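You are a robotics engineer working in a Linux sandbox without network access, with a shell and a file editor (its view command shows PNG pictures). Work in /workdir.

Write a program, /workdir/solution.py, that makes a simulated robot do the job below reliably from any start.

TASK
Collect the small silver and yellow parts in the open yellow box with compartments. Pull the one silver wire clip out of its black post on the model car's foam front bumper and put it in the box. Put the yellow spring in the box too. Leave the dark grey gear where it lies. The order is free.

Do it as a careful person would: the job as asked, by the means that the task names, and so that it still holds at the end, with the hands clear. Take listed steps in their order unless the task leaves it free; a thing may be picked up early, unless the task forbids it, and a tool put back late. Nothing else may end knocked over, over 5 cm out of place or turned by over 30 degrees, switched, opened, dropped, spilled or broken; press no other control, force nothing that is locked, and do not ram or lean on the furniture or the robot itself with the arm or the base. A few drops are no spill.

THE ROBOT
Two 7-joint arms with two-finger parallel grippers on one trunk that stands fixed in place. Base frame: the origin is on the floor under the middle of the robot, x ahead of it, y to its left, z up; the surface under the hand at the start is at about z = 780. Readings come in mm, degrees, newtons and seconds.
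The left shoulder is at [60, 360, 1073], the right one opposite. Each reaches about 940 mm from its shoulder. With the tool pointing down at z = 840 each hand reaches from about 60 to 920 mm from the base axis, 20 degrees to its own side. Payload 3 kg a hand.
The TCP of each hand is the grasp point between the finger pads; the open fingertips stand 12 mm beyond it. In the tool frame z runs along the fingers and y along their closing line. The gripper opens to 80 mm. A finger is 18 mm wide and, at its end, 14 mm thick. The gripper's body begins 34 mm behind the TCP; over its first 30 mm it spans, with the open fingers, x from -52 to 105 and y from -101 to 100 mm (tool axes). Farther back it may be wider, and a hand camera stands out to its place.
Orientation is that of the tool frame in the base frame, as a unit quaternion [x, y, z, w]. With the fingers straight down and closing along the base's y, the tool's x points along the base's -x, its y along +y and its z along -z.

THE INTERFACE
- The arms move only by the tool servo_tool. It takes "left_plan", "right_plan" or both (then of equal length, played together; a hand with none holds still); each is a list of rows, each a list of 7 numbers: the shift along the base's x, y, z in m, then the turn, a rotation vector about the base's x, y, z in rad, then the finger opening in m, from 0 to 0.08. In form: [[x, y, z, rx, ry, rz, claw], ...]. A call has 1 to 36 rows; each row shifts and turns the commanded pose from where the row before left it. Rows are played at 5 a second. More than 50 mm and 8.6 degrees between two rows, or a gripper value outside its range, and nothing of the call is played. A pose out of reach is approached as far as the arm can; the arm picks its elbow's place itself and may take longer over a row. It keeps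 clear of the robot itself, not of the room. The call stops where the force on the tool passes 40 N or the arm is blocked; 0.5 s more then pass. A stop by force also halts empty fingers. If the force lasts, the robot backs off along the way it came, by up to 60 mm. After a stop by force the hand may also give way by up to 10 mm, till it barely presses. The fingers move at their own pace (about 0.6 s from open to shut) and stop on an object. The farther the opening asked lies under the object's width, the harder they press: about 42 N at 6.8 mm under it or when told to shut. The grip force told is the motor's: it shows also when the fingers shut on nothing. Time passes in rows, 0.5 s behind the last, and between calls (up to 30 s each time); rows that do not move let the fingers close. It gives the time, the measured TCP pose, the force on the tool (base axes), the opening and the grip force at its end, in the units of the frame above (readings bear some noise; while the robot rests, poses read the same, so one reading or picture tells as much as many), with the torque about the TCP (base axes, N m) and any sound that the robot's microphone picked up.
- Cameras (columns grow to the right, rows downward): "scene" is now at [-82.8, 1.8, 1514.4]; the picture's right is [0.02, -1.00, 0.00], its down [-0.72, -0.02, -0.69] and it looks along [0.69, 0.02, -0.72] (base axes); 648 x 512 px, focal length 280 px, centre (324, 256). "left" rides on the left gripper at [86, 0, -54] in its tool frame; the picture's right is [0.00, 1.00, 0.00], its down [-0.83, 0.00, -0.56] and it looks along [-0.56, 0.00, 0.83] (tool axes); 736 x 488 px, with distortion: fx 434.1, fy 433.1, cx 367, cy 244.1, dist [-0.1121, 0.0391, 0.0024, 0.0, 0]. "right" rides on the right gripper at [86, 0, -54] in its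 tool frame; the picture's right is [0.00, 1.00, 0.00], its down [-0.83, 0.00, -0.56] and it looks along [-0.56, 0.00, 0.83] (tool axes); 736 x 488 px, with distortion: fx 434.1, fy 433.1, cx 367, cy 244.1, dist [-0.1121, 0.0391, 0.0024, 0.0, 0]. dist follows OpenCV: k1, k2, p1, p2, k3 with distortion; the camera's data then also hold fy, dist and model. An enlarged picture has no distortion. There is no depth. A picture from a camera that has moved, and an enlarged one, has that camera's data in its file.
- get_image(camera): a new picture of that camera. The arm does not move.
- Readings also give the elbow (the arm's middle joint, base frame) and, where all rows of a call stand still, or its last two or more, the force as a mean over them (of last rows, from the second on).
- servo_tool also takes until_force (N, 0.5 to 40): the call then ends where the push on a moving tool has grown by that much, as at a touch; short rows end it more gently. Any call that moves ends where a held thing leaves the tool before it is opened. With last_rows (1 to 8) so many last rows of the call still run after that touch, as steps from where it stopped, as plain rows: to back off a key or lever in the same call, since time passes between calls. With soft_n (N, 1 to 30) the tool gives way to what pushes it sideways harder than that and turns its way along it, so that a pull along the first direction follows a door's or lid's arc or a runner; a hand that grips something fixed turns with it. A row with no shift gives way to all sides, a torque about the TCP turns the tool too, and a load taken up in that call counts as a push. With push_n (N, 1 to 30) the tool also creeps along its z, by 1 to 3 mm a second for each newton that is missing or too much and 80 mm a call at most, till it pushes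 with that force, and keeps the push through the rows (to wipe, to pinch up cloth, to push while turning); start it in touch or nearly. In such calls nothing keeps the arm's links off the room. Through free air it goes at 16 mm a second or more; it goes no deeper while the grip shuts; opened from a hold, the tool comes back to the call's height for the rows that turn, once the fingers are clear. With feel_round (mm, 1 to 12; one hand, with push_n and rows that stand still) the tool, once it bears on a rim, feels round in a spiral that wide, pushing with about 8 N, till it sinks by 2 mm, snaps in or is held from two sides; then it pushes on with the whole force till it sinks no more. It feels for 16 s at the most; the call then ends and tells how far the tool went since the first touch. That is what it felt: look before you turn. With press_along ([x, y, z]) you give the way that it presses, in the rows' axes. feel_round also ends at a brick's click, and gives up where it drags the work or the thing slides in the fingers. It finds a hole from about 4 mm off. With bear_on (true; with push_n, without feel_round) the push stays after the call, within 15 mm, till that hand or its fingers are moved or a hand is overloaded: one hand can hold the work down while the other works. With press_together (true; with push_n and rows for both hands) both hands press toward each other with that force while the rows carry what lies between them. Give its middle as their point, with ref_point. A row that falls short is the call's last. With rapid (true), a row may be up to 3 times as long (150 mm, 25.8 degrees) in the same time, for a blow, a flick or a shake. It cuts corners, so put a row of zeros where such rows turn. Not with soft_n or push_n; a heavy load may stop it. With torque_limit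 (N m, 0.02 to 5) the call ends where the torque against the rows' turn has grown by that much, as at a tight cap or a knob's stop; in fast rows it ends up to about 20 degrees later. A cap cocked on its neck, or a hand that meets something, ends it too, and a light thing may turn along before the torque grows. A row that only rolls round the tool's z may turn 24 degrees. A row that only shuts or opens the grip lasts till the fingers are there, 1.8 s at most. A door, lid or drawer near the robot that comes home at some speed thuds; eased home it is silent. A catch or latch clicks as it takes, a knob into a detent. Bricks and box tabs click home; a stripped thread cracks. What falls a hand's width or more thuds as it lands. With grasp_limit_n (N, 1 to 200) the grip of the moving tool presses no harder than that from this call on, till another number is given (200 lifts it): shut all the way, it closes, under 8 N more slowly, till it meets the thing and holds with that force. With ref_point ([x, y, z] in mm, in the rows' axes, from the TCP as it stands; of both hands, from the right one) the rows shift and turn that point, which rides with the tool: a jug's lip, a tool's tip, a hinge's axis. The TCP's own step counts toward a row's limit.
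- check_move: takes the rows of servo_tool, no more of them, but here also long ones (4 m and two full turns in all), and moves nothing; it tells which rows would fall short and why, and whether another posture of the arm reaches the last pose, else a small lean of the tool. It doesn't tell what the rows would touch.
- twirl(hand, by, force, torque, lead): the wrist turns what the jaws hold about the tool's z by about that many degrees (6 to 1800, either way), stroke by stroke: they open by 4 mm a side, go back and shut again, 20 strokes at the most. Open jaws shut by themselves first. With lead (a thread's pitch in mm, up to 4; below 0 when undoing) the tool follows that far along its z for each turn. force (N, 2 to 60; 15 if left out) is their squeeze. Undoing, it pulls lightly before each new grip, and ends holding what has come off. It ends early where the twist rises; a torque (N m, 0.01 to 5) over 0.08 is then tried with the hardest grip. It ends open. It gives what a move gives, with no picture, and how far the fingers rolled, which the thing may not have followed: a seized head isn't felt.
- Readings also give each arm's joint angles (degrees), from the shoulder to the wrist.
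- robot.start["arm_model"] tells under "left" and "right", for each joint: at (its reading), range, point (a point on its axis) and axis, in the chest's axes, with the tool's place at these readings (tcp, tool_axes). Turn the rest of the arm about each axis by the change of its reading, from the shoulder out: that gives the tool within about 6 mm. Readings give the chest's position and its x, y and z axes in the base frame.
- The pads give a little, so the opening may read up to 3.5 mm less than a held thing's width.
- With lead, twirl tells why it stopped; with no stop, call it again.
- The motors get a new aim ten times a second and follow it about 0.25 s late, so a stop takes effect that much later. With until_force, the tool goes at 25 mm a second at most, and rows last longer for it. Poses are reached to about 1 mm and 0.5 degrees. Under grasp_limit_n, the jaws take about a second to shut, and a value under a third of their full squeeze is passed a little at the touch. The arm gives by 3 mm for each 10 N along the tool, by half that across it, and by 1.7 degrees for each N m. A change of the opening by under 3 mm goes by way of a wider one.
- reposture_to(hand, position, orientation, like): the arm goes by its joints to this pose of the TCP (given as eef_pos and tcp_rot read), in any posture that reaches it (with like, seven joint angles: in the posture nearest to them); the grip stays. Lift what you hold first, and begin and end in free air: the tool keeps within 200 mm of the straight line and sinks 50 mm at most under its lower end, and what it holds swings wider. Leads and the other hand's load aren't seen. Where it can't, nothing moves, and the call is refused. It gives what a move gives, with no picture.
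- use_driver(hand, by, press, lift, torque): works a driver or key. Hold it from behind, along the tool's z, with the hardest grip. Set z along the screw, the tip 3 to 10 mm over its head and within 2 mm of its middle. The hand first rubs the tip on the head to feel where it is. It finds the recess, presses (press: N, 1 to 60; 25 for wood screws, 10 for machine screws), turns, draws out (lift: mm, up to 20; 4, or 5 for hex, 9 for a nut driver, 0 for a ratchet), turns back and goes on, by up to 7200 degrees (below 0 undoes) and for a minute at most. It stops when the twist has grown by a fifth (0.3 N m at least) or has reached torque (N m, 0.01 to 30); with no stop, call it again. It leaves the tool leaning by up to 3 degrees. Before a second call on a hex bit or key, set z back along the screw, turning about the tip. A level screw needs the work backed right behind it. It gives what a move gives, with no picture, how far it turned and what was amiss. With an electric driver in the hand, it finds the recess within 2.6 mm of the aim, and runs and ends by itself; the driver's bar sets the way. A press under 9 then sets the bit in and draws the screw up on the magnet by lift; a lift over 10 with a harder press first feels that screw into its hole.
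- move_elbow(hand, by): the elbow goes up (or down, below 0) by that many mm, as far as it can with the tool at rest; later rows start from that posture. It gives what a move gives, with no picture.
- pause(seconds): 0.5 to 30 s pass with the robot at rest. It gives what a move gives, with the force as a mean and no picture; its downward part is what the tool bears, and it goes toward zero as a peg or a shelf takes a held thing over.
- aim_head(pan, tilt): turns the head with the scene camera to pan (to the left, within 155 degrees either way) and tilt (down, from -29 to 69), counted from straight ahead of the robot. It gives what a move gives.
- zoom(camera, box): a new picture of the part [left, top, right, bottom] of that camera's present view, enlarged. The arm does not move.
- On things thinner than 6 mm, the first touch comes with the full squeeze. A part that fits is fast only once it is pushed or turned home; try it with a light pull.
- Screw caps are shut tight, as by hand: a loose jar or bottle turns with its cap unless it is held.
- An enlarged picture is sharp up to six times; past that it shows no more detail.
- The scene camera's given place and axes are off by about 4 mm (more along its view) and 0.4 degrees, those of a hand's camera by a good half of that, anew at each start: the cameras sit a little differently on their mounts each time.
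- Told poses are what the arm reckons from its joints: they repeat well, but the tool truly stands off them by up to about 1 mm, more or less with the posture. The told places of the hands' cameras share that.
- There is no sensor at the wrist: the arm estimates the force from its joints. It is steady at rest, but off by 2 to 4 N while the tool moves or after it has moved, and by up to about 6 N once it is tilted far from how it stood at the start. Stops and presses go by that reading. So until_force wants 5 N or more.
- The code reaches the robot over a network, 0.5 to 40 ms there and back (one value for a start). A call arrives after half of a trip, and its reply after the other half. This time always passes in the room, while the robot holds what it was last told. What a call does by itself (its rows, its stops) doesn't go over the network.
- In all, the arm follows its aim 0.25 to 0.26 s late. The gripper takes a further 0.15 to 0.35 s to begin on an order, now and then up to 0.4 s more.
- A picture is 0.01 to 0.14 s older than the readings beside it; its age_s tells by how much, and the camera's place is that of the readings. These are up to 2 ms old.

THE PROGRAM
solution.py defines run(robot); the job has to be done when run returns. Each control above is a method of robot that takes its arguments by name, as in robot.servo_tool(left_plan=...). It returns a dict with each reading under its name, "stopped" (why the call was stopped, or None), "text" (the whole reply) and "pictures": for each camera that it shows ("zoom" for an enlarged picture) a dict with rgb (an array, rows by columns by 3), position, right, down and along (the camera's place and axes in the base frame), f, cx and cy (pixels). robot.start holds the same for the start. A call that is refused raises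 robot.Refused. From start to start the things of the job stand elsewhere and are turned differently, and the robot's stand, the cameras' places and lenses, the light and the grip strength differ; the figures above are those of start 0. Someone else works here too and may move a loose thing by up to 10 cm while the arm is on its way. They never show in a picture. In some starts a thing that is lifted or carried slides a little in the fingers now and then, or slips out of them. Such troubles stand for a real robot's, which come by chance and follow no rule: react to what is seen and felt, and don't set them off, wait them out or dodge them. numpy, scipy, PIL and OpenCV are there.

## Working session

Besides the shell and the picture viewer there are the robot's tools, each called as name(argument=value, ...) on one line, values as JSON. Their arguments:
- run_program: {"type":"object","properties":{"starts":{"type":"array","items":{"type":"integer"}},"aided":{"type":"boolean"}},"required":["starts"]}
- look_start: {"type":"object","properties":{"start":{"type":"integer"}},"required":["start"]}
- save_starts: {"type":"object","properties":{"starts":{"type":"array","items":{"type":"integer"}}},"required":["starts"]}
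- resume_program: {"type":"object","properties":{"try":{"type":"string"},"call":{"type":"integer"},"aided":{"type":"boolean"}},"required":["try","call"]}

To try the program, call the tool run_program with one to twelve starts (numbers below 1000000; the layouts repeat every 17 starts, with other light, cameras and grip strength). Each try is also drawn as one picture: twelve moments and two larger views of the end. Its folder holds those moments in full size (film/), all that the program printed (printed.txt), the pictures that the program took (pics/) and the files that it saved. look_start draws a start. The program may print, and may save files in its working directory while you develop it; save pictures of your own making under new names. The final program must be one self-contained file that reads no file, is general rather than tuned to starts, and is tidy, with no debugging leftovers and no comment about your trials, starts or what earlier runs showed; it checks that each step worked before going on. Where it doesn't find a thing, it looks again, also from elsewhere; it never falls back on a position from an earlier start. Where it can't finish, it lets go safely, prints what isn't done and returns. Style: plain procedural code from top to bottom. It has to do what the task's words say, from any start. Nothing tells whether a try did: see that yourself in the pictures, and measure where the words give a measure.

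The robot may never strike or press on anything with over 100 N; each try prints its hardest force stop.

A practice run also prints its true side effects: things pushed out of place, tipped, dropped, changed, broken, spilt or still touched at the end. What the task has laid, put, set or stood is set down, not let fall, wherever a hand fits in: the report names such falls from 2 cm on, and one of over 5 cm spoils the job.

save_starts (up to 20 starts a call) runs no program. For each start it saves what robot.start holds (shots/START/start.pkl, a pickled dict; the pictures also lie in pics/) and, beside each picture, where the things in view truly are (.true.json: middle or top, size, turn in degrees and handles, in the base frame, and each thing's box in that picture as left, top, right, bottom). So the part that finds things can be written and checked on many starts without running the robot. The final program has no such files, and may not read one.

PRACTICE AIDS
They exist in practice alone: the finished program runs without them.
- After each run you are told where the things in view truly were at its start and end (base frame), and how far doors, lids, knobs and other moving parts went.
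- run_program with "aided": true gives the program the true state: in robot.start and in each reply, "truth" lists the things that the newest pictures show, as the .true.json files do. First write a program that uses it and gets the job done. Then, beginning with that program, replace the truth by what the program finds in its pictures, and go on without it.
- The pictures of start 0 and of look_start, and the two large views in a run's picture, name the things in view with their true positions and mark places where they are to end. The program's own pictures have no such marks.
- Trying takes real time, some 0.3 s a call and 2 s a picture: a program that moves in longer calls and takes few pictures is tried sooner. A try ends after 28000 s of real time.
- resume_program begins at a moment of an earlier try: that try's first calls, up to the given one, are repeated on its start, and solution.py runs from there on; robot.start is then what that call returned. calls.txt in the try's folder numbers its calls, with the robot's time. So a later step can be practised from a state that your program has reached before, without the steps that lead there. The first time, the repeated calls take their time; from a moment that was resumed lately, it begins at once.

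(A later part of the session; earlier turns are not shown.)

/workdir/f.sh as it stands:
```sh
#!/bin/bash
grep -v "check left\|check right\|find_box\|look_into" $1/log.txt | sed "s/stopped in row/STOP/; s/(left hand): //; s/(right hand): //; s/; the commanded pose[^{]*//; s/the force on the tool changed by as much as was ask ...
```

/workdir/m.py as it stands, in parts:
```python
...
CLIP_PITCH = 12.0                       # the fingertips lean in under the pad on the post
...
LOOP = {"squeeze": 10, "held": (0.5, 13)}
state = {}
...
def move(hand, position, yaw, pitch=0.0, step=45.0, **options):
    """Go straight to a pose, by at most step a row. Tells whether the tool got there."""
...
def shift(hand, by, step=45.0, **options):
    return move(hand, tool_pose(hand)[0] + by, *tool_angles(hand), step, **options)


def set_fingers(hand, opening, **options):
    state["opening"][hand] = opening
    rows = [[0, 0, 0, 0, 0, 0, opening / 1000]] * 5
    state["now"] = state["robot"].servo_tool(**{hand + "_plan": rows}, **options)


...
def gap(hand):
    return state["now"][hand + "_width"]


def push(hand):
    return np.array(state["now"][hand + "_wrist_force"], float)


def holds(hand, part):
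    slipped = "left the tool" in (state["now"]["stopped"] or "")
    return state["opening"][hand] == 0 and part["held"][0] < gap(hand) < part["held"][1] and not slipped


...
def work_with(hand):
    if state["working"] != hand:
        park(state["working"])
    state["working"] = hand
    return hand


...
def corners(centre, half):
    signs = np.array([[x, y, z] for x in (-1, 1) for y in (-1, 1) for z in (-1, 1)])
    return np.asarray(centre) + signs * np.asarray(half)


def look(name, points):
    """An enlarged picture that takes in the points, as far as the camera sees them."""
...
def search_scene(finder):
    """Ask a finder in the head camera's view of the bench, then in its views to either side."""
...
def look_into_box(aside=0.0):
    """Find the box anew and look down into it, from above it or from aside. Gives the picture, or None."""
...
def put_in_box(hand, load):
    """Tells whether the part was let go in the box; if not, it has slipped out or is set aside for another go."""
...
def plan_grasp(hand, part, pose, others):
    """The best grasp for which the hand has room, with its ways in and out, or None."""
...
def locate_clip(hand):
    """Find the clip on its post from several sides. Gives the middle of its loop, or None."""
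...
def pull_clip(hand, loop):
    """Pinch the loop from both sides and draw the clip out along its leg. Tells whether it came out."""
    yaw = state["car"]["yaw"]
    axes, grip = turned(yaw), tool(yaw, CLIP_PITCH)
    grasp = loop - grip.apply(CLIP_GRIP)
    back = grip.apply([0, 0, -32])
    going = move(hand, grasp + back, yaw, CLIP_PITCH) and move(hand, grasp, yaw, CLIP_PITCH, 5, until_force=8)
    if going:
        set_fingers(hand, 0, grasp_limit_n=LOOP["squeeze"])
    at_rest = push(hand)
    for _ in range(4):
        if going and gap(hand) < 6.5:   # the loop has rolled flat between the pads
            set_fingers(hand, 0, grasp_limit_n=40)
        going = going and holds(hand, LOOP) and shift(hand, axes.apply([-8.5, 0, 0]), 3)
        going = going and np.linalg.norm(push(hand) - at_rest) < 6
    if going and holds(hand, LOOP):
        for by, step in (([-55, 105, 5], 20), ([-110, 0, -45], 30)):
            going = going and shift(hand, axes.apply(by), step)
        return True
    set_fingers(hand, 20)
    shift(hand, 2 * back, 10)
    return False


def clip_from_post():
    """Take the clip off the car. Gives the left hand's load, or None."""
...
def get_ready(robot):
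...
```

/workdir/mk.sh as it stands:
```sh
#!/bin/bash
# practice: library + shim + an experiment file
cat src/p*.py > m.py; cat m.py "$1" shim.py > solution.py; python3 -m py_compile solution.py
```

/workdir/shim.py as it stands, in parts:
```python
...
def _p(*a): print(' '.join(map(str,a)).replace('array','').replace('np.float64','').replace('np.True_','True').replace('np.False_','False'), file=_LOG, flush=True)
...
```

```bash
cd /workdir && cp final_v8.py solution.py; grep -h "left the tool" runs/0[2-4]*/log.txt | cut -c1-260 | sed "s/stopped in row/STOP/; s/(left hand): //; s/; the commanded pose[^{]*//" | head -50
```

```text
#31 t42.3 l n9 [734.6, 188.0, 923.5] F [-1.5, -0.7, -0.4] w 0.0 29.6 q7 20.5 STOP 9 the held thing left the tool{'body clip': ([733.0, 213.0, 787.0], 144.0, 112, [778.0, 796.0]
#112 t128.7 r n4 [569.5, -209.6, 875.1] F [1.3, 1.4, 0.0] w 0.0 20.8 q7 1.0 STOP 4 (right hand): the held thing left the tool{'shock spring': ([571.0, -247.0, 790.0], 179.0, 90, [775.0, 806.0])}
#32 t42.7 l n6 [598.0, 242.7, 889.9] F [2.2, 0.6, -2.0] w 0.0 28.4 q7 23.0 STOP 6 the held thing left the tool{'body clip': ([647.0, 396.0, 783.0], -117.0, 90, [778.0, 788.0])}
#73 t97.0 r n4 [520.3, -210.0, 874.8] F [-0.4, 0.7, -0.2] w 0.0 19.0 q7 1.2 STOP 4 (right hand): the held thing left the tool{'shock spring': ([506.0, -173.0, 790.0], -160.0, 90, [775.0, 806.0])}
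#34 t49.8 l n32 [419.4, 145.1, 876.2] F [-0.3, 0.1, -0.1] w 1.0 0.9 q7 -75.0 STOP 20 the held thing left the tool{'body clip': ([500.0, 29.0, 784.0], 57.0, 111, [775.0, 793.0])
#34 t48.1 l n22 [448.3, 193.2, 875.8] F [-1.0, -0.6, 0.8] w 0.0 1.2 q7 -80.6 STOP 21 the held thing left the tool{'body clip': ([449.0, 181.0, 788.0], 34.0, 112, [779.0, 797.0])}
#32 t47.0 l n6 [531.3, 294.7, 881.0] F [0.2, -1.2, -0.4] w 0.0 29.4 q7 16.3 STOP 6 the held thing left the tool{'body clip': ([556.0, 261.0, 787.0], -67.0, 112, [778.0, 796.0])
#33 t50.8 l n6 [570.5, 292.2, 878.7] F [2.0, -0.8, 1.6] w 0.0 1.5 q7 16.5 STOP 6 the held thing left the tool{'body clip': ([583.0, 332.0, 781.0], -161.0, 81, [773.0, 788.0])}
#213 t233.7 l n6 [845.2, 368.7, 859.7] F [0.8, -0.3, 0.4] w 0.0 7.5 q7 -38.3 STOP 6 the held thing left the tool{'body clip': ([864.0, 378.0, 787.0], 71.0, 112, [778.0, 796.0])}
#43 t126.0 l n5 [535.6, -46.3, 792.7] F [-0.8, 0.4, 0.0] w 4.0 0.1 q7 2.1 STOP 4 the held thing left the tool{'body clip': ([540.0, -57.0, 783.0], -7.0, 82, [775.0, 792.0])}
#105 t251.9 l n21 [532.3, -29.4, 840.1] F [-1.6, 0.2, -0.4] w 4.3 0.0 q7 63.5 STOP 8 the held thing left the tool{'body clip': ([539.0, -38.0, 784.0], 94.0, 112, [775.0, 793.0])}
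#221 t486.0 l n5 [523.1, -47.1, 792.7] F [-2.3, -0.4, -1.3] w 4.5 0.1 q7 15.0 STOP 3 the held thing left the tool{'body clip': ([531.0, -47.0, 786.0], 149.0, 74, [776.0, 796.0])}
#27 t38.2 l n9 [664.2, 233.9, 920.8] F [0.2, 0.1, -0.9] w 0.0 30.2 q7 24.1 STOP 6 the held thing left the tool{'body clip': ([710.0, 329.0, 787.0], -135.0, 112, [778.0, 796.0])
#62 t95.7 l n4 [386.4, 134.6, 797.6] F [-0.8, -0.6, 0.1] w 6.2 0.0 q7 51.8 STOP 3 the held thing left the tool{'body clip': ([399.0, 134.0, 784.0], 124.0, 112, [775.0, 793.0])}
#209 t358.4 l n4 [388.3, 29.6, 801.0] F [-1.3, -0.4, -0.3] w 7.2 0.2 q7 19.7 STOP 3 the held thing left the tool{'body clip': ([396.0, 27.0, 784.0], 31.0, 112, [775.0, 793.0])}
#198 t475.7 l n4 [393.6, 25.5, 801.6] F [-0.3, -2.1, -1.0] w 4.8 0.0 q7 107.9 STOP 3 the held thing left the tool{'body clip': ([399.0, 32.0, 784.0], 150.0, 112, [775.0, 793.0])}
#228 t552.1 l n5 [414.6, 28.1, 791.9] F [-1.0, 0.7, -2.0] w 7.0 0.0 q7 73.3 STOP 5 the held thing left the tool{'body clip': ([425.0, 31.0, 782.0], -66.0, 78, [773.0, 792.0])}
RES 0 -8 6.5 direct tilt 112 z 0.0 -0.3 (7.0, 0.0) None up False False  : the held thing left the tool; 
#64 t105.8 l n20 [395.9, 151.4, 792.2] F [-0.6, -1.2, -1.4] w 1.2 0.0 q7 80.4 STOP 15 the held thing left the tool{'body clip': ([390.0, 137.0, 782.0], -21.0, 85, [775.0, 790.0])}
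#65 t106.8 l n4 [395.3, 150.9, 800.9] F [0.8, -1.0, -0.4] w 0.0 24.2 q7 79.5 STOP 3 the held thing left the tool{'body clip': ([391.0, 130.0, 781.0], 20.0, 81, [773.0, 788.0])}
RES 0 12 0 ramp tilt 81 z 0.3 0.4 (1.2, 0.0) None up False False  ): the held thing left the tool;
#151 t272.1 l n20 [407.2, 135.5, 792.1] F [-0.9, -0.6, 0.4] w 0.0 29.6 q7 81.1 STOP 17 the held thing left the tool{'body clip': ([420.0, 147.0, 781.0], 131.0, 80, [773.0, 789.0])}
RES 0 8 0 ramp tilt 81 z 0.1 0.6 (0.0, 29.6) 0.0 up True True  ): the held thing left the tool;
#162 t289.9 l n7 [391.4, 151.2, 839.8] F [0.4, -1.4, -0.3] w 0.0 5.8 q7 20.5 STOP 7 the held thing left the tool{'body clip': ([423.0, 111.0, 781.0], -149.0, 81, [773.0, 788.0])}
#63 t104.0 l n20 [402.8, 153.7, 792.4] F [0.0, -0.8, -0.5] w 0.2 35.9 q7 40.7 STOP 17 the held thing left the tool{'body clip': ([392.0, 155.0, 784.0], 84.0, 110, [775.0, 793.0])}
RES 0 12 0 ramp tilt 112 z 0.4 -0.4 (0.2, 35.9) 0.2 up True True  ): the held thing left the tool;
#154 t284.9 l n20 [395.3, 37.9, 792.1] F [-0.6, -0.3, 0.3] w 0.4 6.6 q7 100.5 STOP 18 the held thing left the tool{'body clip': ([401.0, 47.0, 782.0], 154.0, 78, [773.0, 792.0])}
RES 0 8 0 ramp tilt 81 z 0.1 0.1 (0.4, 6.6) 0.2 up True True  ): the held thing left the tool;
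#226 t423.4 l n20 [407.4, 40.6, 792.1] F [-0.6, 0.6, -1.9] w 0.4 23.0 q7 72.5 STOP 18 the held thing left the tool{'body clip': ([415.0, 44.0, 785.0], -82.0, 98, [778.0, 793.0])}
RES 0 8 0 ramp tilt 112 z 0.0 -1.1 (0.4, 23.0) 0.4 up True True STUCK ): the held thing left the tool;
#174 t290.9 l n11 [396.4, 150.8, 839.2] F [-0.1, 0.0, 0.4] w 0.0 8.2 q7 -4.2 STOP 11 the held thing left the tool{'body clip': ([383.0, 112.0, 784.0], -30.0, 112, [775.0, 793.0])}
#31 t41.0 l n9 [687.4, 227.5, 921.5] F [0.7, 0.3, -0.2] w 0.0 28.6 q7 20.8 STOP 9 the held thing left the tool
#34 t44.9 l n22 [571.4, 241.2, 878.1] F [-0.3, 0.3, 0.5] w 0.0 17.3 q7 23.8 STOP 1 the held thing left the tool
#34 t45.2 l n12 [638.2, 260.4, 876.4] F [0.2, -0.4, -0.2] w 0.0 28.9 q7 -14.4 STOP 8 the held thing left the tool{'body clip': ([659.0, 195.0, 784.0], 98.0, 81, [776.0, 791.0])
#257 t298.9 l n1 [723.4, 258.1, 801.5] F [0.4, -1.6, 1.0] w 1.1 2.4 q7 -19.3 STOP 1 the held thing left the tool{'body clip': ([723.0, 261.0, 786.0], -137.0, 79, [777.0, 795.0])}
#35 t58.2 l n21 [499.5, 23.2, 875.1] F [-0.4, 0.0, -0.8] w 0.0 27.1 q7 -25.1 STOP 15 the held thing left the tool
#33 t52.4 l n6 [611.5, 193.4, 896.1] F [0.1, -0.1, 1.2] w 0.0 0.0 q7 32.3 STOP 5 the held thing left the tool
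#34 t47.7 l n6 [514.0, 240.3, 875.8] F [0.4, 0.0, 0.5] w 3.4 0.0 q7 14.3 STOP 6 the held thing left the tool
#35 t54.4 l n29 [596.0, 206.2, 877.1] F [-1.2, -0.8, 0.9] w 0.0 39.8 q7 8.6 STOP 8 the held thing left the tool
#34 t48.4 l n16 [425.7, 146.7, 875.6] F [-1.4, -0.2, 0.0] w 0.0 26.3 q7 -34.7 STOP 14 the held thing left the tool{'body clip': ([447.0, 116.0, 799.0], -69.0, 174, [783.0, 815.0])}
#91 t127.6 l n5 [534.8, 216.3, 792.2] F [-0.5, 0.4, 0.9] w 0.7 17.4 q7 -39.4 STOP 5 the held thing left the tool{'body clip': ([532.0, 229.0, 784.0], 13.0, 112, [775.0, 793.0])}
#92 t128.3 l n1 [534.8, 216.3, 791.9] F [-1.1, 0.2, 1.0] w 4.6 0.1 q7 -39.3 STOP 1 the held thing left the tool
#198 t263.5 l n1 [472.4, -16.4, 795.9] F [1.2, -1.0, 0.6] w 9.5 0.1 q7 6.5 STOP 1 the held thing left the tool{'body clip': ([462.0, -21.0, 784.0], 108.0, 106, [776.0, 791.0])}
#175 t222.4 l n1 [482.9, 55.2, 796.5] F [1.6, -2.4, 0.6] w 21.3 0.0 q7 -37.6 STOP 1 the held thing left the tool{'body clip': ([480.0, 52.0, 784.0], 143.0, 112, [775.0, 793.0])}
#259 t326.6 l n17 [547.5, 76.8, 875.0] F [0.6, -0.8, -0.5] w 0.0 8.6 q7 -71.4 STOP 11 the held thing left the tool{'body clip': ([545.0, 88.0, 867.0], 18.0, 107, [857.0, 876.0])}
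#131 t167.9 l n1 [586.6, 319.7, 796.5] F [1.4, -0.3, 0.3] w 24.3 0.0 q7 14.2 STOP 1 the held thing left the tool{'body clip': ([594.0, 324.0, 784.0], 0.0, 112, [775.0, 793.0])}
#153 t199.5 l n1 [583.3, 323.9, 796.4] F [0.8, -1.3, 0.4] w 0.0 18.1 q7 20.6 STOP 1 the held thing left the tool{'body clip': ([596.0, 346.0, 784.0], 18.0, 112, [775.0, 793.0])}
#243 t312.6 l n1 [589.4, 233.2, 796.6] F [0.7, -0.1, 1.6] w 22.3 0.9 q7 15.0 STOP 1 the held thing left the tool{'body clip': ([592.0, 236.0, 781.0], -179.0, 81, [773.0, 788.0])}
#62 t82.4 l n1 [589.2, 174.4, 795.1] F [-0.3, 0.6, -0.2] w 18.1 0.0 q7 29.4 STOP 1 the held thing left the tool{'body clip': ([611.0, 179.0, 787.0], 83.0, 112, [778.0, 796.0])}
#31 t43.6 l n9 [749.1, 209.3, 922.3] F [-1.8, 0.8, -0.9] w 0.0 26.6 q7 18.2 STOP 7 the held thing left the tool{'body clip': ([839.0, 234.0, 787.0], 31.0, 112, [778.0, 796.0])}
```

```bash
cd /workdir && sed -n 24,36p runs/050_start54/calls.txt; cat > solution.py <<'EOF'
def run(robot):
    s = robot.start
    print(s["clock"], s["left_eef_pos"], s["left_wrist_force"], "w", s["left_width"], s["left_grasp_force"], s.get("stopped"))
EOF
python3 - <<'EOF'
import glob, re, numpy as np
d=[]
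for f in sorted(glob.glob('/workdir/runs/0[34]*/log.txt')):
    L=open(f).read().split('\n')
    for i,l in enumerate(L):
        if l.strip().startswith('pull_clip'):
            j=i-1; rows=[]
            while j>0 and L[j].startswith('#'): rows.append(L[j]); j-=1
            rows=rows[::-1]
            if len(rows)<4: continue
            F=[np.array(eval(re.search(r'F (\[[^\]]*\])',r).group(1))) for r in rows]
            W=[float(re.search(r' w ([0-9.]+)',r).group(1)) for r in rows]
            G=[float(re.search(r' w [0-9.]+ ([0-9.]+)',r).group(1)) for r in rows]
            m=max(np.linalg.norm(x-F[2]) for x in F[3:7])
            d.append(m)
            if min(W[2:7])<8 or 'False' in l or m>5: print(f.split('/')[-2], l.strip(), round(m,1), W[2:], G[2], ['S' if 'left the tool' in r else '' for r in rows[2:]])
print(len(d), np.round(np.percentile(d,[50,90,99,100]),1))
EOF
```

```text
24 33.8 s zoom
25 36.0 s servo_tool
26 37.9 s servo_tool
27 40.4 s servo_tool
28 41.9 s servo_tool
29 43.5 s servo_tool
30 45.0 s servo_tool
31 46.6 s servo_tool
32 48.3 s servo_tool
33 50.8 s servo_tool
34 51.5 s servo_tool
35 56.0 s servo_tool
36 56.1 s zoom
037_start30 pull_clip -> True 48.5s 5.2 [9.4, 8.3, 8.3, 8.3, 8.3, 8.3, 8.3] 6.3 ['', '', '', '', '', '', '']
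42 [2.2 3.8 4.9 5.2]
```

resume_program(try="050_start54", call=27)

```text
start 54: the program ran to its end; ended at 40 s after 0 calls; force stops 0; side effects: clip is still touched; picture: runs/058_start54/film.png
truly, at the start (base frame, mm): front left body pad middle [840.0, 137.0, 922.0], turned to -0.0 degrees (shut -12.0, open 12.0); body clip middle [836.0, 137.0, 912.0], turned -90.0 degrees; parts tray middle [416.0, -99.0, 795.0], turned -144.0 degrees; shock spring middle [570.0, -160.0, 802.0], turned -90.0 degrees; rear left wheel nut middle [750.0, -276.0, 880.0], turned -90.0 degrees; rear left wheel hub middle [762.0, -276.0, 880.0], turned to 0.0 degrees (shut 0.0, open 360.0); rear left wheel middle [772.0, -276.0, 880.0], turned -90.0 degrees; rear left tyre warmer middle [772.0, -276.0, 879.0], turned -90.0 degrees; pinion gear middle [510.0, -260.0, 787.0], turned -90.0 degrees; socket screw middle [453.0, -138.0, 786.0], turned 38.0 degrees; socket screw middle [483.0, -90.0, 786.0], turned -33.0 degrees; black battery plug middle [839.0, -104.0, 888.0], turned -90.0 degrees; left battery strap middle [854.0, -165.0, 881.0], turned to -0.0 degrees (shut 0.0, open 100.0); motor fan rotor middle [829.0, -50.0, 876.0], turned to 0.0 degrees (shut 0.0, open 360.0); battery pack middle [854.0, -170.0, 867.0], turned -90.0 degrees; socket screw middle [421.0, -59.0, 786.0], turned -78.0 degrees
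truly, at the end (base frame, mm): front left body pad middle [840.0, 137.0, 922.0], turned to 1.1 degrees (shut -12.0, open 12.0); body clip middle [836.0, 137.0, 912.0], turned -90.0 degrees; parts tray middle [416.0, -99.0, 795.0], turned -144.0 degrees; shock spring middle [570.0, -160.0, 802.0], turned -90.0 degrees; front left steering knuckle middle [782.0, 54.0, 882.0], turned to 0.0 degrees (shut -18.0, open 18.0); front left tyre warmer middle [772.0, 54.0, 879.0], turned -90.0 degrees; front left wheel middle [772.0, 54.0, 880.0], turned -90.0 degrees; front left wheel hub middle [762.0, 54.0, 880.0], turned to -0.0 degrees (shut 0.0, open 360.0); front left wheel nut middle [750.0, 54.0, 880.0], turned -90.0 degrees; middle body pad middle [901.0, 50.0, 943.0], turned to -0.0 degrees (shut -4.0, open 44.0); front right body pad middle [960.0, 137.0, 922.0], turned to -0.0 degrees (shut -12.0, open 12.0); car power button middle [937.0, 14.0, 902.0], slid to -0.0 (shut 0.0, open 2.0); motor fan rotor middle [829.0, -50.0, 876.0], turned to 0.0 degrees (shut 0.0, open 360.0); model race car middle [897.0, -96.0, 949.0], turned -90.0 degrees; front left warmer lead middle [891.0, -18.0, 787.0]; front right steering knuckle middle [1018.0, 54.0, 882.0], turned to -0.0 degrees (shut -18.0, open 18.0)
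truly, parts that move: front left body pad turns from -12 (shut) to 12 (open) degrees: -0 at the start, -0 to 1.1 on the way, 1.1 at the end; rear left wheel hub turns from 0 (shut) to 360 (open) degrees: 0 at the start, 0 to 0 on the way, 0 at the end; left battery strap turns from 0 (shut) to 100 (open) degrees: -0 at the start, -0 to -0 on the way, -0 at the end; motor fan rotor turns from 0 (shut) to 360 (open) degrees: 0 at the start, 0 to 0 on the way, 0 at the end; front left wheel hub turns from 0 (shut) to 360 (open) degrees: -0 at the start, -0 to -0 on the way, -0 at the end; front left steering knuckle turns from -18 (shut) to 18 (open) degrees: 0 at the start, 0 to 0 on the way, 0 at the end; middle body pad turns from -4 (shut) to 44 (open) degrees: -0 at the start, -0 to -0 on the way, -0 at the end; car power button slides from 0 (shut) to 2 (open) mm: -0 at the start, -0 to -0 on the way, -0 at the end
40.4 [820.1, 137.3, 916.6] [1.1, -0.5, 0.1] w 8.8 14.4 None
```

resume_program(try="050_start54", call=31)

```text
start 54: the program ran to its end; ended at 46 s after 0 calls; force stops 0; side effects: clip is still touched; picture: runs/059_start54/film.png
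truly, at the start (base frame, mm): front left body pad middle [840.0, 137.0, 922.0], turned to -0.0 degrees (shut -12.0, open 12.0); body clip middle [836.0, 137.0, 912.0], turned -90.0 degrees; parts tray middle [416.0, -99.0, 795.0], turned -144.0 degrees; shock spring middle [570.0, -160.0, 802.0], turned -90.0 degrees; rear left wheel nut middle [750.0, -276.0, 880.0], turned -90.0 degrees; rear left wheel hub middle [762.0, -276.0, 880.0], turned to 0.0 degrees (shut 0.0, open 360.0); rear left wheel middle [772.0, -276.0, 880.0], turned -90.0 degrees; rear left tyre warmer middle [772.0, -276.0, 879.0], turned -90.0 degrees; pinion gear middle [510.0, -260.0, 787.0], turned -90.0 degrees; socket screw middle [453.0, -138.0, 786.0], turned 38.0 degrees; socket screw middle [483.0, -90.0, 786.0], turned -33.0 degrees; black battery plug middle [839.0, -104.0, 888.0], turned -90.0 degrees; left battery strap middle [854.0, -165.0, 881.0], turned to -0.0 degrees (shut 0.0, open 100.0); motor fan rotor middle [829.0, -50.0, 876.0], turned to 0.0 degrees (shut 0.0, open 360.0); battery pack middle [854.0, -170.0, 867.0], turned -90.0 degrees; socket screw middle [421.0, -59.0, 786.0], turned -78.0 degrees
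truly, at the end (base frame, mm): front left body pad middle [840.0, 137.0, 922.0], turned to 1.2 degrees (shut -12.0, open 12.0); body clip middle [802.0, 137.0, 913.0], turned -90.0 degrees; parts tray middle [416.0, -99.0, 795.0], turned -144.0 degrees; shock spring middle [570.0, -160.0, 802.0], turned -90.0 degrees; front left wheel middle [772.0, 54.0, 880.0], turned -90.0 degrees; front left tyre warmer middle [771.0, 54.0, 879.0], turned -90.0 degrees; leaf crumb middle [784.0, 194.0, 784.0], turned -112.0 degrees; car power button middle [937.0, 14.0, 902.0], slid to -0.0 (shut 0.0, open 2.0); motor fan rotor middle [829.0, -50.0, 876.0], turned to -0.0 degrees (shut 0.0, open 360.0); model race car middle [896.0, -96.0, 949.0], turned -90.0 degrees; front left warmer lead middle [891.0, -18.0, 787.0]; dusting brush middle [780.0, 340.0, 791.0], turned -4.0 degrees; black battery lead middle [886.0, -81.0, 923.0]; black battery plug middle [838.0, -104.0, 888.0], turned -90.0 degrees; front right tyre warmer middle [1028.0, 54.0, 879.0], turned -90.0 degrees; front right wheel middle [1028.0, 54.0, 880.0], turned -90.0 degrees
truly, parts that move: front left body pad turns from -12 (shut) to 12 (open) degrees: -0 at the start, -0 to 1.2 on the way, 1.2 at the end; rear left wheel hub turns from 0 (shut) to 360 (open) degrees: 0 at the start, 0 to 0 on the way, 0 at the end; left battery strap turns from 0 (shut) to 100 (open) degrees: -0 at the start, -0 to -0 on the way, -0 at the end; motor fan rotor turns from 0 (shut) to 360 (open) degrees: 0 at the start, 0 to 0 on the way, -0 at the end; car power button slides from 0 (shut) to 2 (open) mm: -0 at the start, -0 to -0 on the way, -0 at the end
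46.5 [786.4, 137.5, 916.9] [2.9, -1.0, 0.5] w 8.8 14.7 None
```

```bash
cd /workdir && cp final_v8.py solution.py
```

```text
(no output)
```

```bash
cd /workdir && python3 - <<'EOF'
def sub(path, a, b):
    s = open(path).read(); assert s.count(a) == 1, (path, a, s.count(a)); open(path, 'w').write(s.replace(a, b))
sub('src/p2_motion.py', '''def holds(hand, part):
    slipped = "left the tool" in (state["now"]["stopped"] or "")
    return state["opening"][hand] == 0 and part["held"][0] < gap(hand) < part["held"][1] and not slipped
''', '''def slipped():
    return "left the tool" in (state["now"]["stopped"] or "")


def holds(hand, part):
    """Whether a part is between the pads. A slip may only have turned it, so they then shut and feel for it again."""
    least, most = part["held"]
    if state["opening"][hand] == 0 and slipped() and least > 0:
        set_fingers(hand, 0)
    return state["opening"][hand] == 0 and least < gap(hand) < most and not slipped()
''')
sub('src/p5_task.py', '''    for _ in range(4):
        if going and gap(hand) < 6.5:   # the loop has rolled flat between the pads
            set_fingers(hand, 0, grasp_limit_n=40)
        going = going and holds(hand, LOOP) and shift(hand, axes.apply([-8.5, 0, 0]), 3)
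        going = going and np.linalg.norm(push(hand) - at_rest) < 6
''', '''    for out in (8.5, 17, 25.5, 34):
        going = going and holds(hand, LOOP)
        if going and gap(hand) < 6.5:   # the loop has rolled flat between the pads
            set_fingers(hand, 0, grasp_limit_n=40)
        going = going and (move(hand, grasp - axes.apply([out, 0, 0]), yaw, CLIP_PITCH, 3) or slipped())
        going = going and np.linalg.norm(push(hand) - at_rest) < 8
''')
EOF
cat src/p*.py > m.py
cat > t27.py <<'EOF'
import numpy as np, m
from multiprocessing import Pool
m.in_reach = lambda *a: True
hub = np.array([700, 4, 880.])
m.state.update(car={'hub': hub, 'yaw': 0.0}, box=np.array([391, 5, 128.]), tried=[])
def one(a):
    x, y, yaw = a
    g = m.plan_grasp('left', m.CLIP, {'at': np.array([hub[0] + x, hub[1] + y, m.MAT]), 'yaw': yaw, 'high_at': -3}, np.empty((0, 3)))
    return '.' if g is None else 'S' if g['square'] else 'v' if g['pitch'] == 0 else 'p' if g['pitch'] > 0 else 'n'
xs = range(-20, 121, 20); ys = range(40, 161, 20)
with Pool(8) as P:
    r = P.map(one, [(x, y, yaw) for y in ys for x in xs for yaw in (0, 90)])
r = np.array(r).reshape(len(ys), len(xs), 2)
print('     ', list(xs))
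for y, row in zip(ys, r): print(y, ['%s%s' % tuple(c) for c in row])
EOF
nproc; time timeout 550 python3 t27.py
```

```text
2
      [-20, 0, 20, 40, 60, 80, 100, 120]
40 ['..', '..', '..', '..', '..', '..', '..', '..']
60 ['n.', 'n.', 'n.', '..', '..', '..', '..', '..']
80 ['nn', 'nn', 'nn', '..', '..', '..', '..', '..']
100 ['pn', 'nn', 'nn', 'nn', '.n', '..', '..', '..']
120 ['pv', 'nn', 'nn', 'nn', 'nn', 'nn', 'nn', 'nn']
140 ['pS', 'pv', 'pn', 'nn', 'nn', 'nn', 'nn', 'nn']
160 ['pS', 'pS', 'pS', 'pv', 'pn', 'nn', 'nn', 'nn']
real	0m37.500s
user	1m13.035s
sys	0m0.139s
```

```bash
cd /workdir && cat > e_pull.py <<'EOF'
def run(robot):
    get_ready(robot); state["car"] = search_scene(find_car); look_into_box()
    loop = locate_clip(work_with("left"))
    _p("LOOP", loop, "hub", state["car"]["hub"])
    ok = pull_clip("left", loop)
    _p("PULL", ok, holds("left", LOOP), gap("left"))
    look("left", corners(state["car"]["hub"] + [50, 80, -50], 90))
EOF
./mk.sh e_pull.py
```

```text
(no output)
```

run_program(starts=[61,54], aided=true)

```text
start 61: the program ran to its end; ended at 47 s after 34 calls; force stops 0; side effects: clip is still touched; picture: runs/060_start61/film.png
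truly, at the start (base frame, mm): front left body pad middle [790.0, 87.0, 922.0], turned to -0.0 degrees (shut -12.0, open 12.0); body clip middle [786.0, 87.0, 912.0], turned -90.0 degrees; parts tray middle [391.0, 5.0, 795.0], turned 128.0 degrees; shock spring middle [520.0, -210.0, 802.0], turned -90.0 degrees; rear left wheel nut middle [700.0, -326.0, 880.0], turned -90.0 degrees; rear left body pad middle [750.0, -384.0, 955.0], turned to -0.0 degrees (shut -12.0, open 12.0); rear left wheel hub middle [711.0, -326.0, 880.0], turned to 0.0 degrees (shut 0.0, open 360.0); rear left wheel middle [722.0, -326.0, 880.0], turned -90.0 degrees; rear left tyre warmer middle [721.0, -326.0, 879.0], turned -90.0 degrees; black battery plug middle [788.0, -154.0, 888.0], turned -90.0 degrees; left battery strap middle [803.0, -215.0, 881.0], turned to -0.0 degrees (shut 0.0, open 100.0); motor fan rotor middle [779.0, -100.0, 876.0], turned to 0.0 degrees (shut 0.0, open 360.0); black battery lead middle [836.0, -131.0, 923.0]; battery pack middle [803.0, -220.0, 867.0], turned -90.0 degrees; front left wheel nut middle [700.0, 4.0, 880.0], turned -90.0 degrees; pinion gear middle [460.0, -310.0, 787.0], turned -90.0 degrees
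truly, at the end (base frame, mm): front left body pad middle [790.0, 87.0, 922.0], turned to 1.2 degrees (shut -12.0, open 12.0); body clip middle [586.0, 192.0, 872.0], turned -91.0 degrees; parts tray middle [391.0, 5.0, 795.0], turned 128.0 degrees; shock spring middle [520.0, -210.0, 802.0], turned -90.0 degrees; leaf crumb middle [671.0, 100.0, 784.0], turned -112.0 degrees; dusting brush middle [730.0, 290.0, 791.0], turned -4.0 degrees; front left wheel nut middle [700.0, 4.0, 880.0], turned -90.0 degrees; front left wheel hub middle [712.0, 4.0, 880.0], turned to -0.0 degrees (shut 0.0, open 360.0); plastic shaving middle [776.0, 121.0, 784.0], turned -140.0 degrees; front left wheel middle [722.0, 4.0, 880.0], turned -90.0 degrees; front left tyre warmer middle [722.0, 4.0, 879.0], turned -90.0 degrees; front left steering knuckle middle [732.0, 4.0, 882.0], turned to 0.0 degrees (shut -18.0, open 18.0); socket screw middle [431.0, 1.0, 786.0], turned -166.0 degrees; sponge middle [710.0, 410.0, 796.0]; motor fan rotor middle [779.0, -100.0, 876.0], turned to -0.0 degrees (shut 0.0, open 360.0); front left warmer lead middle [841.0, -69.0, 787.0]
truly, parts that move: front left body pad turns from -12 (shut) to 12 (open) degrees: -0 at the start, -0 to 1.2 on the way, 1.2 at the end; rear left body pad turns from -12 (shut) to 12 (open) degrees: -0 at the start, -0 to -0 on the way, -0 at the end; rear left wheel hub turns from 0 (shut) to 360 (open) degrees: 0 at the start, 0 to 0 on the way, 0 at the end; left battery strap turns from 0 (shut) to 100 (open) degrees: -0 at the start, -0 to -0 on the way, -0 at the end; motor fan rotor turns from 0 (shut) to 360 (open) degrees: 0 at the start, 0 to 0 on the way, -0 at the end; front left wheel hub turns from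 0 (shut) to 360 (open) degrees: -0 at the start, -0 to -0 on the way, -0 at the end; front left steering knuckle turns from -18 (shut) to 18 (open) degrees: 0 at the start, 0 to 0 on the way, 0 at the end; car power button slides from 0 (shut) to 2 (open) mm: -0 at the start, -0 to -0 on the way, -0 at the end

start 54: the program ran to its end; ended at 59 s after 38 calls; force stops 0; side effects: clip is still touched; picture: runs/060_start54/film.png
truly, at the start (base frame, mm): front left body pad middle [840.0, 137.0, 922.0], turned to -0.0 degrees (shut -12.0, open 12.0); body clip middle [836.0, 137.0, 912.0], turned -90.0 degrees; parts tray middle [416.0, -99.0, 795.0], turned -144.0 degrees; shock spring middle [570.0, -160.0, 802.0], turned -90.0 degrees; rear left wheel nut middle [750.0, -276.0, 880.0], turned -90.0 degrees; rear left wheel hub middle [762.0, -276.0, 880.0], turned to 0.0 degrees (shut 0.0, open 360.0); rear left wheel middle [772.0, -276.0, 880.0], turned -90.0 degrees; rear left tyre warmer middle [772.0, -276.0, 879.0], turned -90.0 degrees; pinion gear middle [510.0, -260.0, 787.0], turned -90.0 degrees; socket screw middle [453.0, -138.0, 786.0], turned 38.0 degrees; socket screw middle [483.0, -90.0, 786.0], turned -33.0 degrees; black battery plug middle [839.0, -104.0, 888.0], turned -90.0 degrees; left battery strap middle [854.0, -165.0, 881.0], turned to -0.0 degrees (shut 0.0, open 100.0); motor fan rotor middle [829.0, -50.0, 876.0], turned to 0.0 degrees (shut 0.0, open 360.0); battery pack middle [854.0, -170.0, 867.0], turned -90.0 degrees; socket screw middle [421.0, -59.0, 786.0], turned -78.0 degrees
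truly, at the end (base frame, mm): front left body pad middle [841.0, 137.0, 922.0], turned to 2.1 degrees (shut -12.0, open 12.0); body clip middle [640.0, 243.0, 870.0], turned -43.0 degrees; parts tray middle [416.0, -99.0, 795.0], turned -144.0 degrees; shock spring middle [570.0, -160.0, 802.0], turned -90.0 degrees; leaf crumb middle [721.0, 150.0, 784.0], turned -112.0 degrees; leaf crumb middle [784.0, 194.0, 784.0], turned -112.0 degrees; dusting brush middle [780.0, 340.0, 791.0], turned -4.0 degrees; front left wheel nut middle [751.0, 54.0, 880.0], turned -90.0 degrees; front left wheel hub middle [762.0, 54.0, 880.0], turned to -0.0 degrees (shut 0.0, open 360.0); plastic shaving middle [826.0, 171.0, 784.0], turned -140.0 degrees; front left wheel middle [773.0, 54.0, 880.0], turned -90.0 degrees; front left tyre warmer middle [772.0, 54.0, 879.0], turned -90.0 degrees; front left steering knuckle middle [783.0, 54.0, 882.0], turned to 0.0 degrees (shut -18.0, open 18.0); sponge middle [760.0, 460.0, 796.0]; middle body pad middle [902.0, 50.0, 943.0], turned to -0.0 degrees (shut -4.0, open 44.0); front right body pad middle [961.0, 137.0, 922.0], turned to -0.0 degrees (shut -12.0, open 12.0)
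truly, parts that move: front left body pad turns from -12 (shut) to 12 (open) degrees: -0 at the start, -0 to 2.3 on the way, 2.1 at the end; rear left wheel hub turns from 0 (shut) to 360 (open) degrees: 0 at the start, 0 to 0 on the way, 0 at the end; left battery strap turns from 0 (shut) to 100 (open) degrees: -0 at the start, -0 to -0 on the way, -0 at the end; motor fan rotor turns from 0 (shut) to 360 (open) degrees: 0 at the start, 0 to 0 on the way, 0 at the end; front left wheel hub turns from 0 (shut) to 360 (open) degrees: -0 at the start, -0 to -0 on the way, -0 at the end; front left steering knuckle turns from -18 (shut) to 18 (open) degrees: 0 at the start, 0 to 0 on the way, 0 at the end; middle body pad turns from -4 (shut) to 44 (open) degrees: -0 at the start, -0 to -0 on the way, -0 at the end; car power button slides from 0 (shut) to 2 (open) mm: -0 at the start, -0 to -0 on the way, -0 at the end
```

```bash
cd /workdir && cp final_v8.py solution.py; for r in runs/060_*; do echo $r; ./f.sh $r 25 40 250 | grep -v "^END"; done
```

```text
runs/060_start54
#25 t37.8 l n1 [812.2, 136.6, 949.3] F [0.7, -0.1, 0.3] w 24.5 0.0 q7 22.1 
#26 t39.7 l n7 [819.5, 136.9, 917.6] F [-0.9, 0.0, 1.6] w 24.5 0.0 q7 22.6 
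#27 t42.2 l n5 [819.3, 137.3, 918.1] F [-0.1, -0.3, 1.3] w 8.8 14.2 q7 22.6 {body clip: ([836.0, 137.0, 912.0], -90.0, 90, [908.0, 916.0])}
#28 t43.8 l n5 [811.6, 137.4, 918.3] F [1.7, -0.1, 0.4] w 8.8 14.0 q7 22.7 [heard: pop] {body clip: ([828.0, 137.0, 912.0], -90.0, 90, [908.0, 916.0])}
#29 t44.8 l n5 [807.6, 137.0, 918.3] F [-4.1, -0.1, 0.6] w 0.7 26.6 q7 22.8 STOP 3 the held thing left the tool{body clip: ([828.0, 137.0, 911.0], -41.0, 104, [901.0, 921.0])}
#30 t46.8 l n5 [808.3, 136.9, 918.2] F [-1.3, 0.1, 1.0] w 0.7 25.8 q7 22.8 
#31 t48.3 l n5 [808.5, 136.9, 918.3] F [-1.4, -0.1, 0.6] w 0.7 26.1 q7 22.7 {front left body pad: ([841.0, 137.0, 922.0], None, None, None), body clip: ([828.0, 137.0, 911.0], -41.0, 104, [902.0, 921.0])}
#32 t50.5 l n8 [794.6, 137.8, 919.0] F [1.4, -0.2, 0.0] w 0.7 25.7 q7 23.4 {body clip: ([814.0, 138.0, 911.0], -45.0, 102, [902.0, 921.0])}
#33 t52.0 l n5 [794.6, 137.9, 918.7] F [1.3, 0.0, -0.1] w 0.7 26.2 q7 23.4 
#34 t53.5 l n5 [785.6, 137.7, 918.1] F [1.3, -1.6, 0.6] w 0.7 26.1 q7 24.2 {body clip: ([805.0, 138.0, 911.0], -43.0, 102, [901.0, 920.0])}
#35 t55.8 l n9 [729.9, 242.5, 923.2] F [0.2, -0.7, -0.2] w 0.7 25.9 q7 16.0 {body clip: ([750.0, 243.0, 916.0], -43.0, 102, [906.0, 925.0])}
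#36 t57.5 l n6 [619.8, 242.8, 878.0] F [1.3, -0.9, 0.8] w 0.7 25.9 q7 20.8 {body clip: ([640.0, 243.0, 871.0], -43.0, 102, [861.0, 880.0])}
 pull_clip -> True 46.4s
PULL True True 0.7
 look left 38
runs/060_start61
#25 t33.5 l n7 [770.1, 87.4, 917.8] F [-0.8, -0.7, 1.1] w 23.5 0.1 q7 29.3 
#26 t36.0 l n5 [769.9, 87.1, 917.8] F [-0.7, -1.2, 1.2] w 9.0 8.0 q7 29.3 {body clip: ([786.0, 87.0, 912.0], -91.0, 90, [908.0, 916.0])}
#27 t37.5 l n5 [761.2, 87.1, 917.9] F [0.0, -1.1, 0.8] w 9.0 8.3 q7 29.3 [heard: pop] {body clip: ([777.0, 87.0, 912.0], -91.0, 90, [908.0, 916.0])}
#28 t39.0 l n5 [752.8, 87.2, 918.3] F [0.7, -0.5, -0.9] w 9.0 7.8 q7 29.7 {body clip: ([769.0, 87.0, 913.0], -91.0, 90, [909.0, 917.0])}
#29 t40.6 l n5 [745.1, 86.9, 917.9] F [0.9, -2.2, -1.0] w 9.0 7.4 q7 30.5 {body clip: ([761.0, 87.0, 912.0], -91.0, 90, [908.0, 916.0])}
#30 t42.1 l n5 [735.2, 87.3, 917.8] F [1.7, -2.6, -1.1] w 9.0 8.0 q7 30.8 {body clip: ([751.0, 87.0, 912.0], -91.0, 90, [908.0, 916.0])}
#31 t44.4 l n9 [680.3, 192.6, 922.6] F [0.8, -2.4, -0.2] w 9.0 7.8 q7 23.1 {body clip: ([696.0, 192.0, 917.0], -91.0, 90, [913.0, 921.0])}
#32 t46.2 l n6 [570.4, 192.2, 878.0] F [0.0, -1.0, -1.5] w 9.0 7.7 q7 30.2 {body clip: ([586.0, 192.0, 872.0], -91.0, 90, [869.0, 876.0])}
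 pull_clip -> True 30.1s
PULL True True 9.0
 look left 34
```

```bash
cd /workdir && cat e_sq.py | head -40; python3 - <<'EOF'
import glob, re, numpy as np
# first carry from the post: gap at the end of the pull, and what came of it
for f in sorted(glob.glob('/workdir/runs/0*/log.txt')):
    L=open(f).read().split('\n')
    for i,l in enumerate(L):
        if l.strip().startswith('pull_clip -> True'):
            j=i-1; rows=[]
            while j>0 and L[j].startswith('#'): rows.append(L[j]); j-=1
            rows=rows[::-1]
            if len(rows)<7: continue
            W=[float(re.search(r' w ([0-9.]+)',r).group(1)) for r in rows]
            G=[float(re.search(r' w [0-9.]+ ([0-9.]+)',r).group(1)) for r in rows]
            out='?'; seq=rows[3:]+L[i+1:]
            for k,r in enumerate(seq):
                if 'left the tool' in r and r.startswith('#'):
                    out='SLIP '+' '.join(r.split()[:2]+re.findall(r'w [0-9.]+ [0-9.]+',r)); break
                if r.strip().startswith('lower_into_box -> True'): out='placed'; break
                if r.strip().startswith(('CASE','RES','END')): out='other'; break
            print(f.split('/')[-2], W[2], G[2], W[6], out, end=' | ')
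            break
EOF
```

```text
def tr(name='body clip'):
    return [(t['centre'], t.get('yaw'), t.get('tilt')) for t in state['now'].get('truth', []) if t['name']==name]
def run(robot):
    state.update(robot=robot, now=robot.start, yaw={'left':0,'right':0}, opening={'left':30,'right':80}, car=None)
    hand='left'
    def rep(s): print(s, state['now']['clock'], state['now']['left_eef_pos'], tool_angles(hand), gap(hand), state['now']['left_grasp_force'], tr())
    robot.zoom(camera='left',box=[250,330,490,488]); state['now']=robot.pause(seconds=0.5); rep('at')
    set_fingers(hand,80); robot.get_image(camera='left'); rep('open')
008_start0 8.6 22.5 8.6 other | 008_start2 8.8 11.7 8.8 SLIP #59 t86.5 w 20.2 13.1 | 008_start3 9.0 17.6 8.6 other | 009_start1 8.6 20.2 8.6 SLIP #35 t47.2 w 0.0 22.1 | 009_start10 8.9 14.4 8.9 other | 009_start4 8.6 16.8 8.6 SLIP #35 t52.9 w 0.0 0.6 | 009_start5 9.0 6.5 9.0 other | 009_start6 8.6 23.7 8.6 other | 009_start7 9.0 11.9 9.0 other | 009_start8 9.4 7.0 9.2 other | 009_start9 8.8 12.8 8.8 other | 015_start0 8.6 22.8 8.6 SLIP #32 t43.2 w 0.0 31.5 | 015_start1 8.6 20.3 8.6 SLIP #32 t42.3 w 0.0 26.4 | 015_start13 8.9 19.4 8.9 placed | 015_start15 8.5 22.0 8.5 SLIP #32 t41.6 w 0.0 29.2 | 015_start16 9.1 8.1 9.1 placed | 018_start0 8.6 22.2 8.6 placed | 018_start1 8.6 19.4 8.6 placed | 018_start15 8.5 22.1 8.5 placed | 019_start0 8.6 22.1 8.6 SLIP #34 t48.9 w 0.0 30.6 | 019_start2 8.8 11.0 8.8 other | 019_start3 8.6 18.0 8.6 other | 020_start17 8.7 19.3 8.7 placed | 020_start18 9.2 7.7 9.2 SLIP #31 t42.3 w 0.0 29.6 | 020_start19 8.6 20.9 8.6 SLIP #32 t42.7 w 0.0 28.4 | 020_start20 8.9 18.2 8.9 placed | 020_start21 8.8 13.1 8.8 placed | 020_start22 8.6 19.9 8.6 placed | 020_start23 8.7 20.6 8.7 placed | 020_start24 8.9 16.0 8.9 placed |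 020_start25 8.6 22.9 8.6 SLIP #34 t49.8 w 1.0 0.9 | 020_start26 8.6 18.0 8.6 placed | 020_start27 8.4 24.7 8.4 placed | 020_start28 9.1 13.9 9.1 SLIP #34 t48.1 w 0.0 1.2 | 023_start0 8.3 21.6 8.3 SLIP #32 t47.0 w 0.0 29.4 | 023_start2 8.8 11.1 8.8 other | 023_start3 8.6 17.7 8.6 other | 023_start4 8.6 16.0 8.6 SLIP #33 t50.8 w 0.0 1.5 | 023_start5 9.0 6.7 9.0 other | 023_start6 8.6 23.2 8.6 other | 027_start0 8.6 22.4 8.6 SLIP #27 t38.2 w 0.0 30.2 | 027_start3 8.6 18.2 8.6 other | 027_start5 9.0 6.8 9.0 other | 027_start9 8.8 13.1 8.8 other | 031_start3 8.6 18.1 8.6 other | 031_start5 9.0 6.6 9.0 other | 031_start9 8.8 12.8 8.8 other | 032_start3 8.6 18.1 8.6 other | 032_start5 9.0 6.6 9.0 other | 032_start9 8.8 12.7 8.8 other | 033_start3 8.6 18.1 8.6 other | 033_start5 9.0 5.7 9.0 other | 033_start9 8.8 13.0 8.8 other | 034_start18 9.2 8.0 9.2 placed | 034_start19 8.6 20.9 8.6 SLIP #31 t41.0 w 0.0 28.6 | 034_start26 8.6 18.0 8.6 placed | 034_start28 8.8 12.8 8.8 SLIP #34 t44.9 w 0.0 17.3 | 035_start19 8.6 22.2 8.6 SLIP #34 t45.2 w 0.0 28.9 | 035_start21 8.8 13.5 8.8 other | 035_start24 8.9 15.7 8.9 other | 035_start26 8.6 17.4 8.6 other | 036_start29 8.8 20.2 8.8 SLIP #35 t58.2 w 0.0 27.1 | 036_start30 8.7 21.2 8.7 placed | 036_start31 9.2 7.1 9.2 placed | 036_start32 8.9 12.0 8.9 placed | 036_start33 8.7 16.1 8.7 SLIP #33 t52.4 w 0.0 0.0 | 036_start34 9.0 6.8 9.0 placed | 036_start35 8.7 14.4 8.7 SLIP #34 t47.7 w 3.4 0.0 | 036_start36 8.9 15.5 8.9 placed | 036_start37 8.6 22.6 8.6 SLIP #35 t54.4 w 0.0 39.8 | 036_start38 8.7 18.9 8.7 placed | 036_start39 9.0 13.6 9.0 placed | 036_start40 9.0 8.4 9.0 placed | 037_start24 8.9 16.9 8.9 other | 037_start30 9.4 6.3 8.3 SLIP #34 t48.4 w 0.0 26.3 | 037_start31 9.2 6.9 9.2 other | 037_start32 8.9 12.6 8.9 other | 038_start21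 8.8 13.3 8.8 other | 038_start22 8.6 19.5 8.6 other | 038_start37 8.6 22.7 8.6 other | 039_start21 8.8 13.1 8.8 other | 039_start22 8.6 19.9 8.6 other | 039_start24 8.9 16.6 8.9 other | 039_start30 8.7 20.8 8.7 SLIP #31 t43.6 w 0.0 26.6 | 039_start31 9.2 7.4 9.2 other | 039_start37 8.6 23.2 8.6 other | 060_start54 8.8 14.2 0.7 SLIP #29 t44.8 w 0.7 26.6 | 060_start61 9.0 8.0 9.0 other | 
```

```bash
cd /workdir && cat > e_pull.py <<'EOF'
LOOP["squeeze"] = 7
def run(robot):
    get_ready(robot); state["car"] = search_scene(find_car); look_into_box()
    load = clip_from_post()
    _p("RES pulled", load is not None, gap("left"))
    if load is not None:
        _p("RES put", put_in_box("left", load))
        look_into_box()
EOF
./mk.sh e_pull.py
cat > pl.py <<'EOF'
import glob, re, sys
for f in sorted(glob.glob(sys.argv[1] + '/log.txt')):
    L = open(f).read().split('\n'); out = []; on = False; last = None
    for l in L:
        if l.strip().startswith('fit_loop'): on = True
        if on and l.startswith('#'):
            w, g = re.search(r' w ([0-9.]+) ([0-9.]+)', l).groups()
            if float(w) < 14 or 'left the tool' in l:
                out.append(f"{w}/{float(g):.0f}" + ('POP' if 'pop' in l else '') + ('SLIP' if 'left the tool' in l else ''))
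        if l.startswith('RES') or l.strip().startswith('pull_clip'): out.append(' '.join(l.split()[:3]))
        if l.startswith('END'): out.append(re.search(r"'body clip': \(([^)]*)\)", l).group(1) if 'body clip' in l else '')
    print(f.split('/')[-2], ' '.join(out))
EOF
```

```text
(no output)
```

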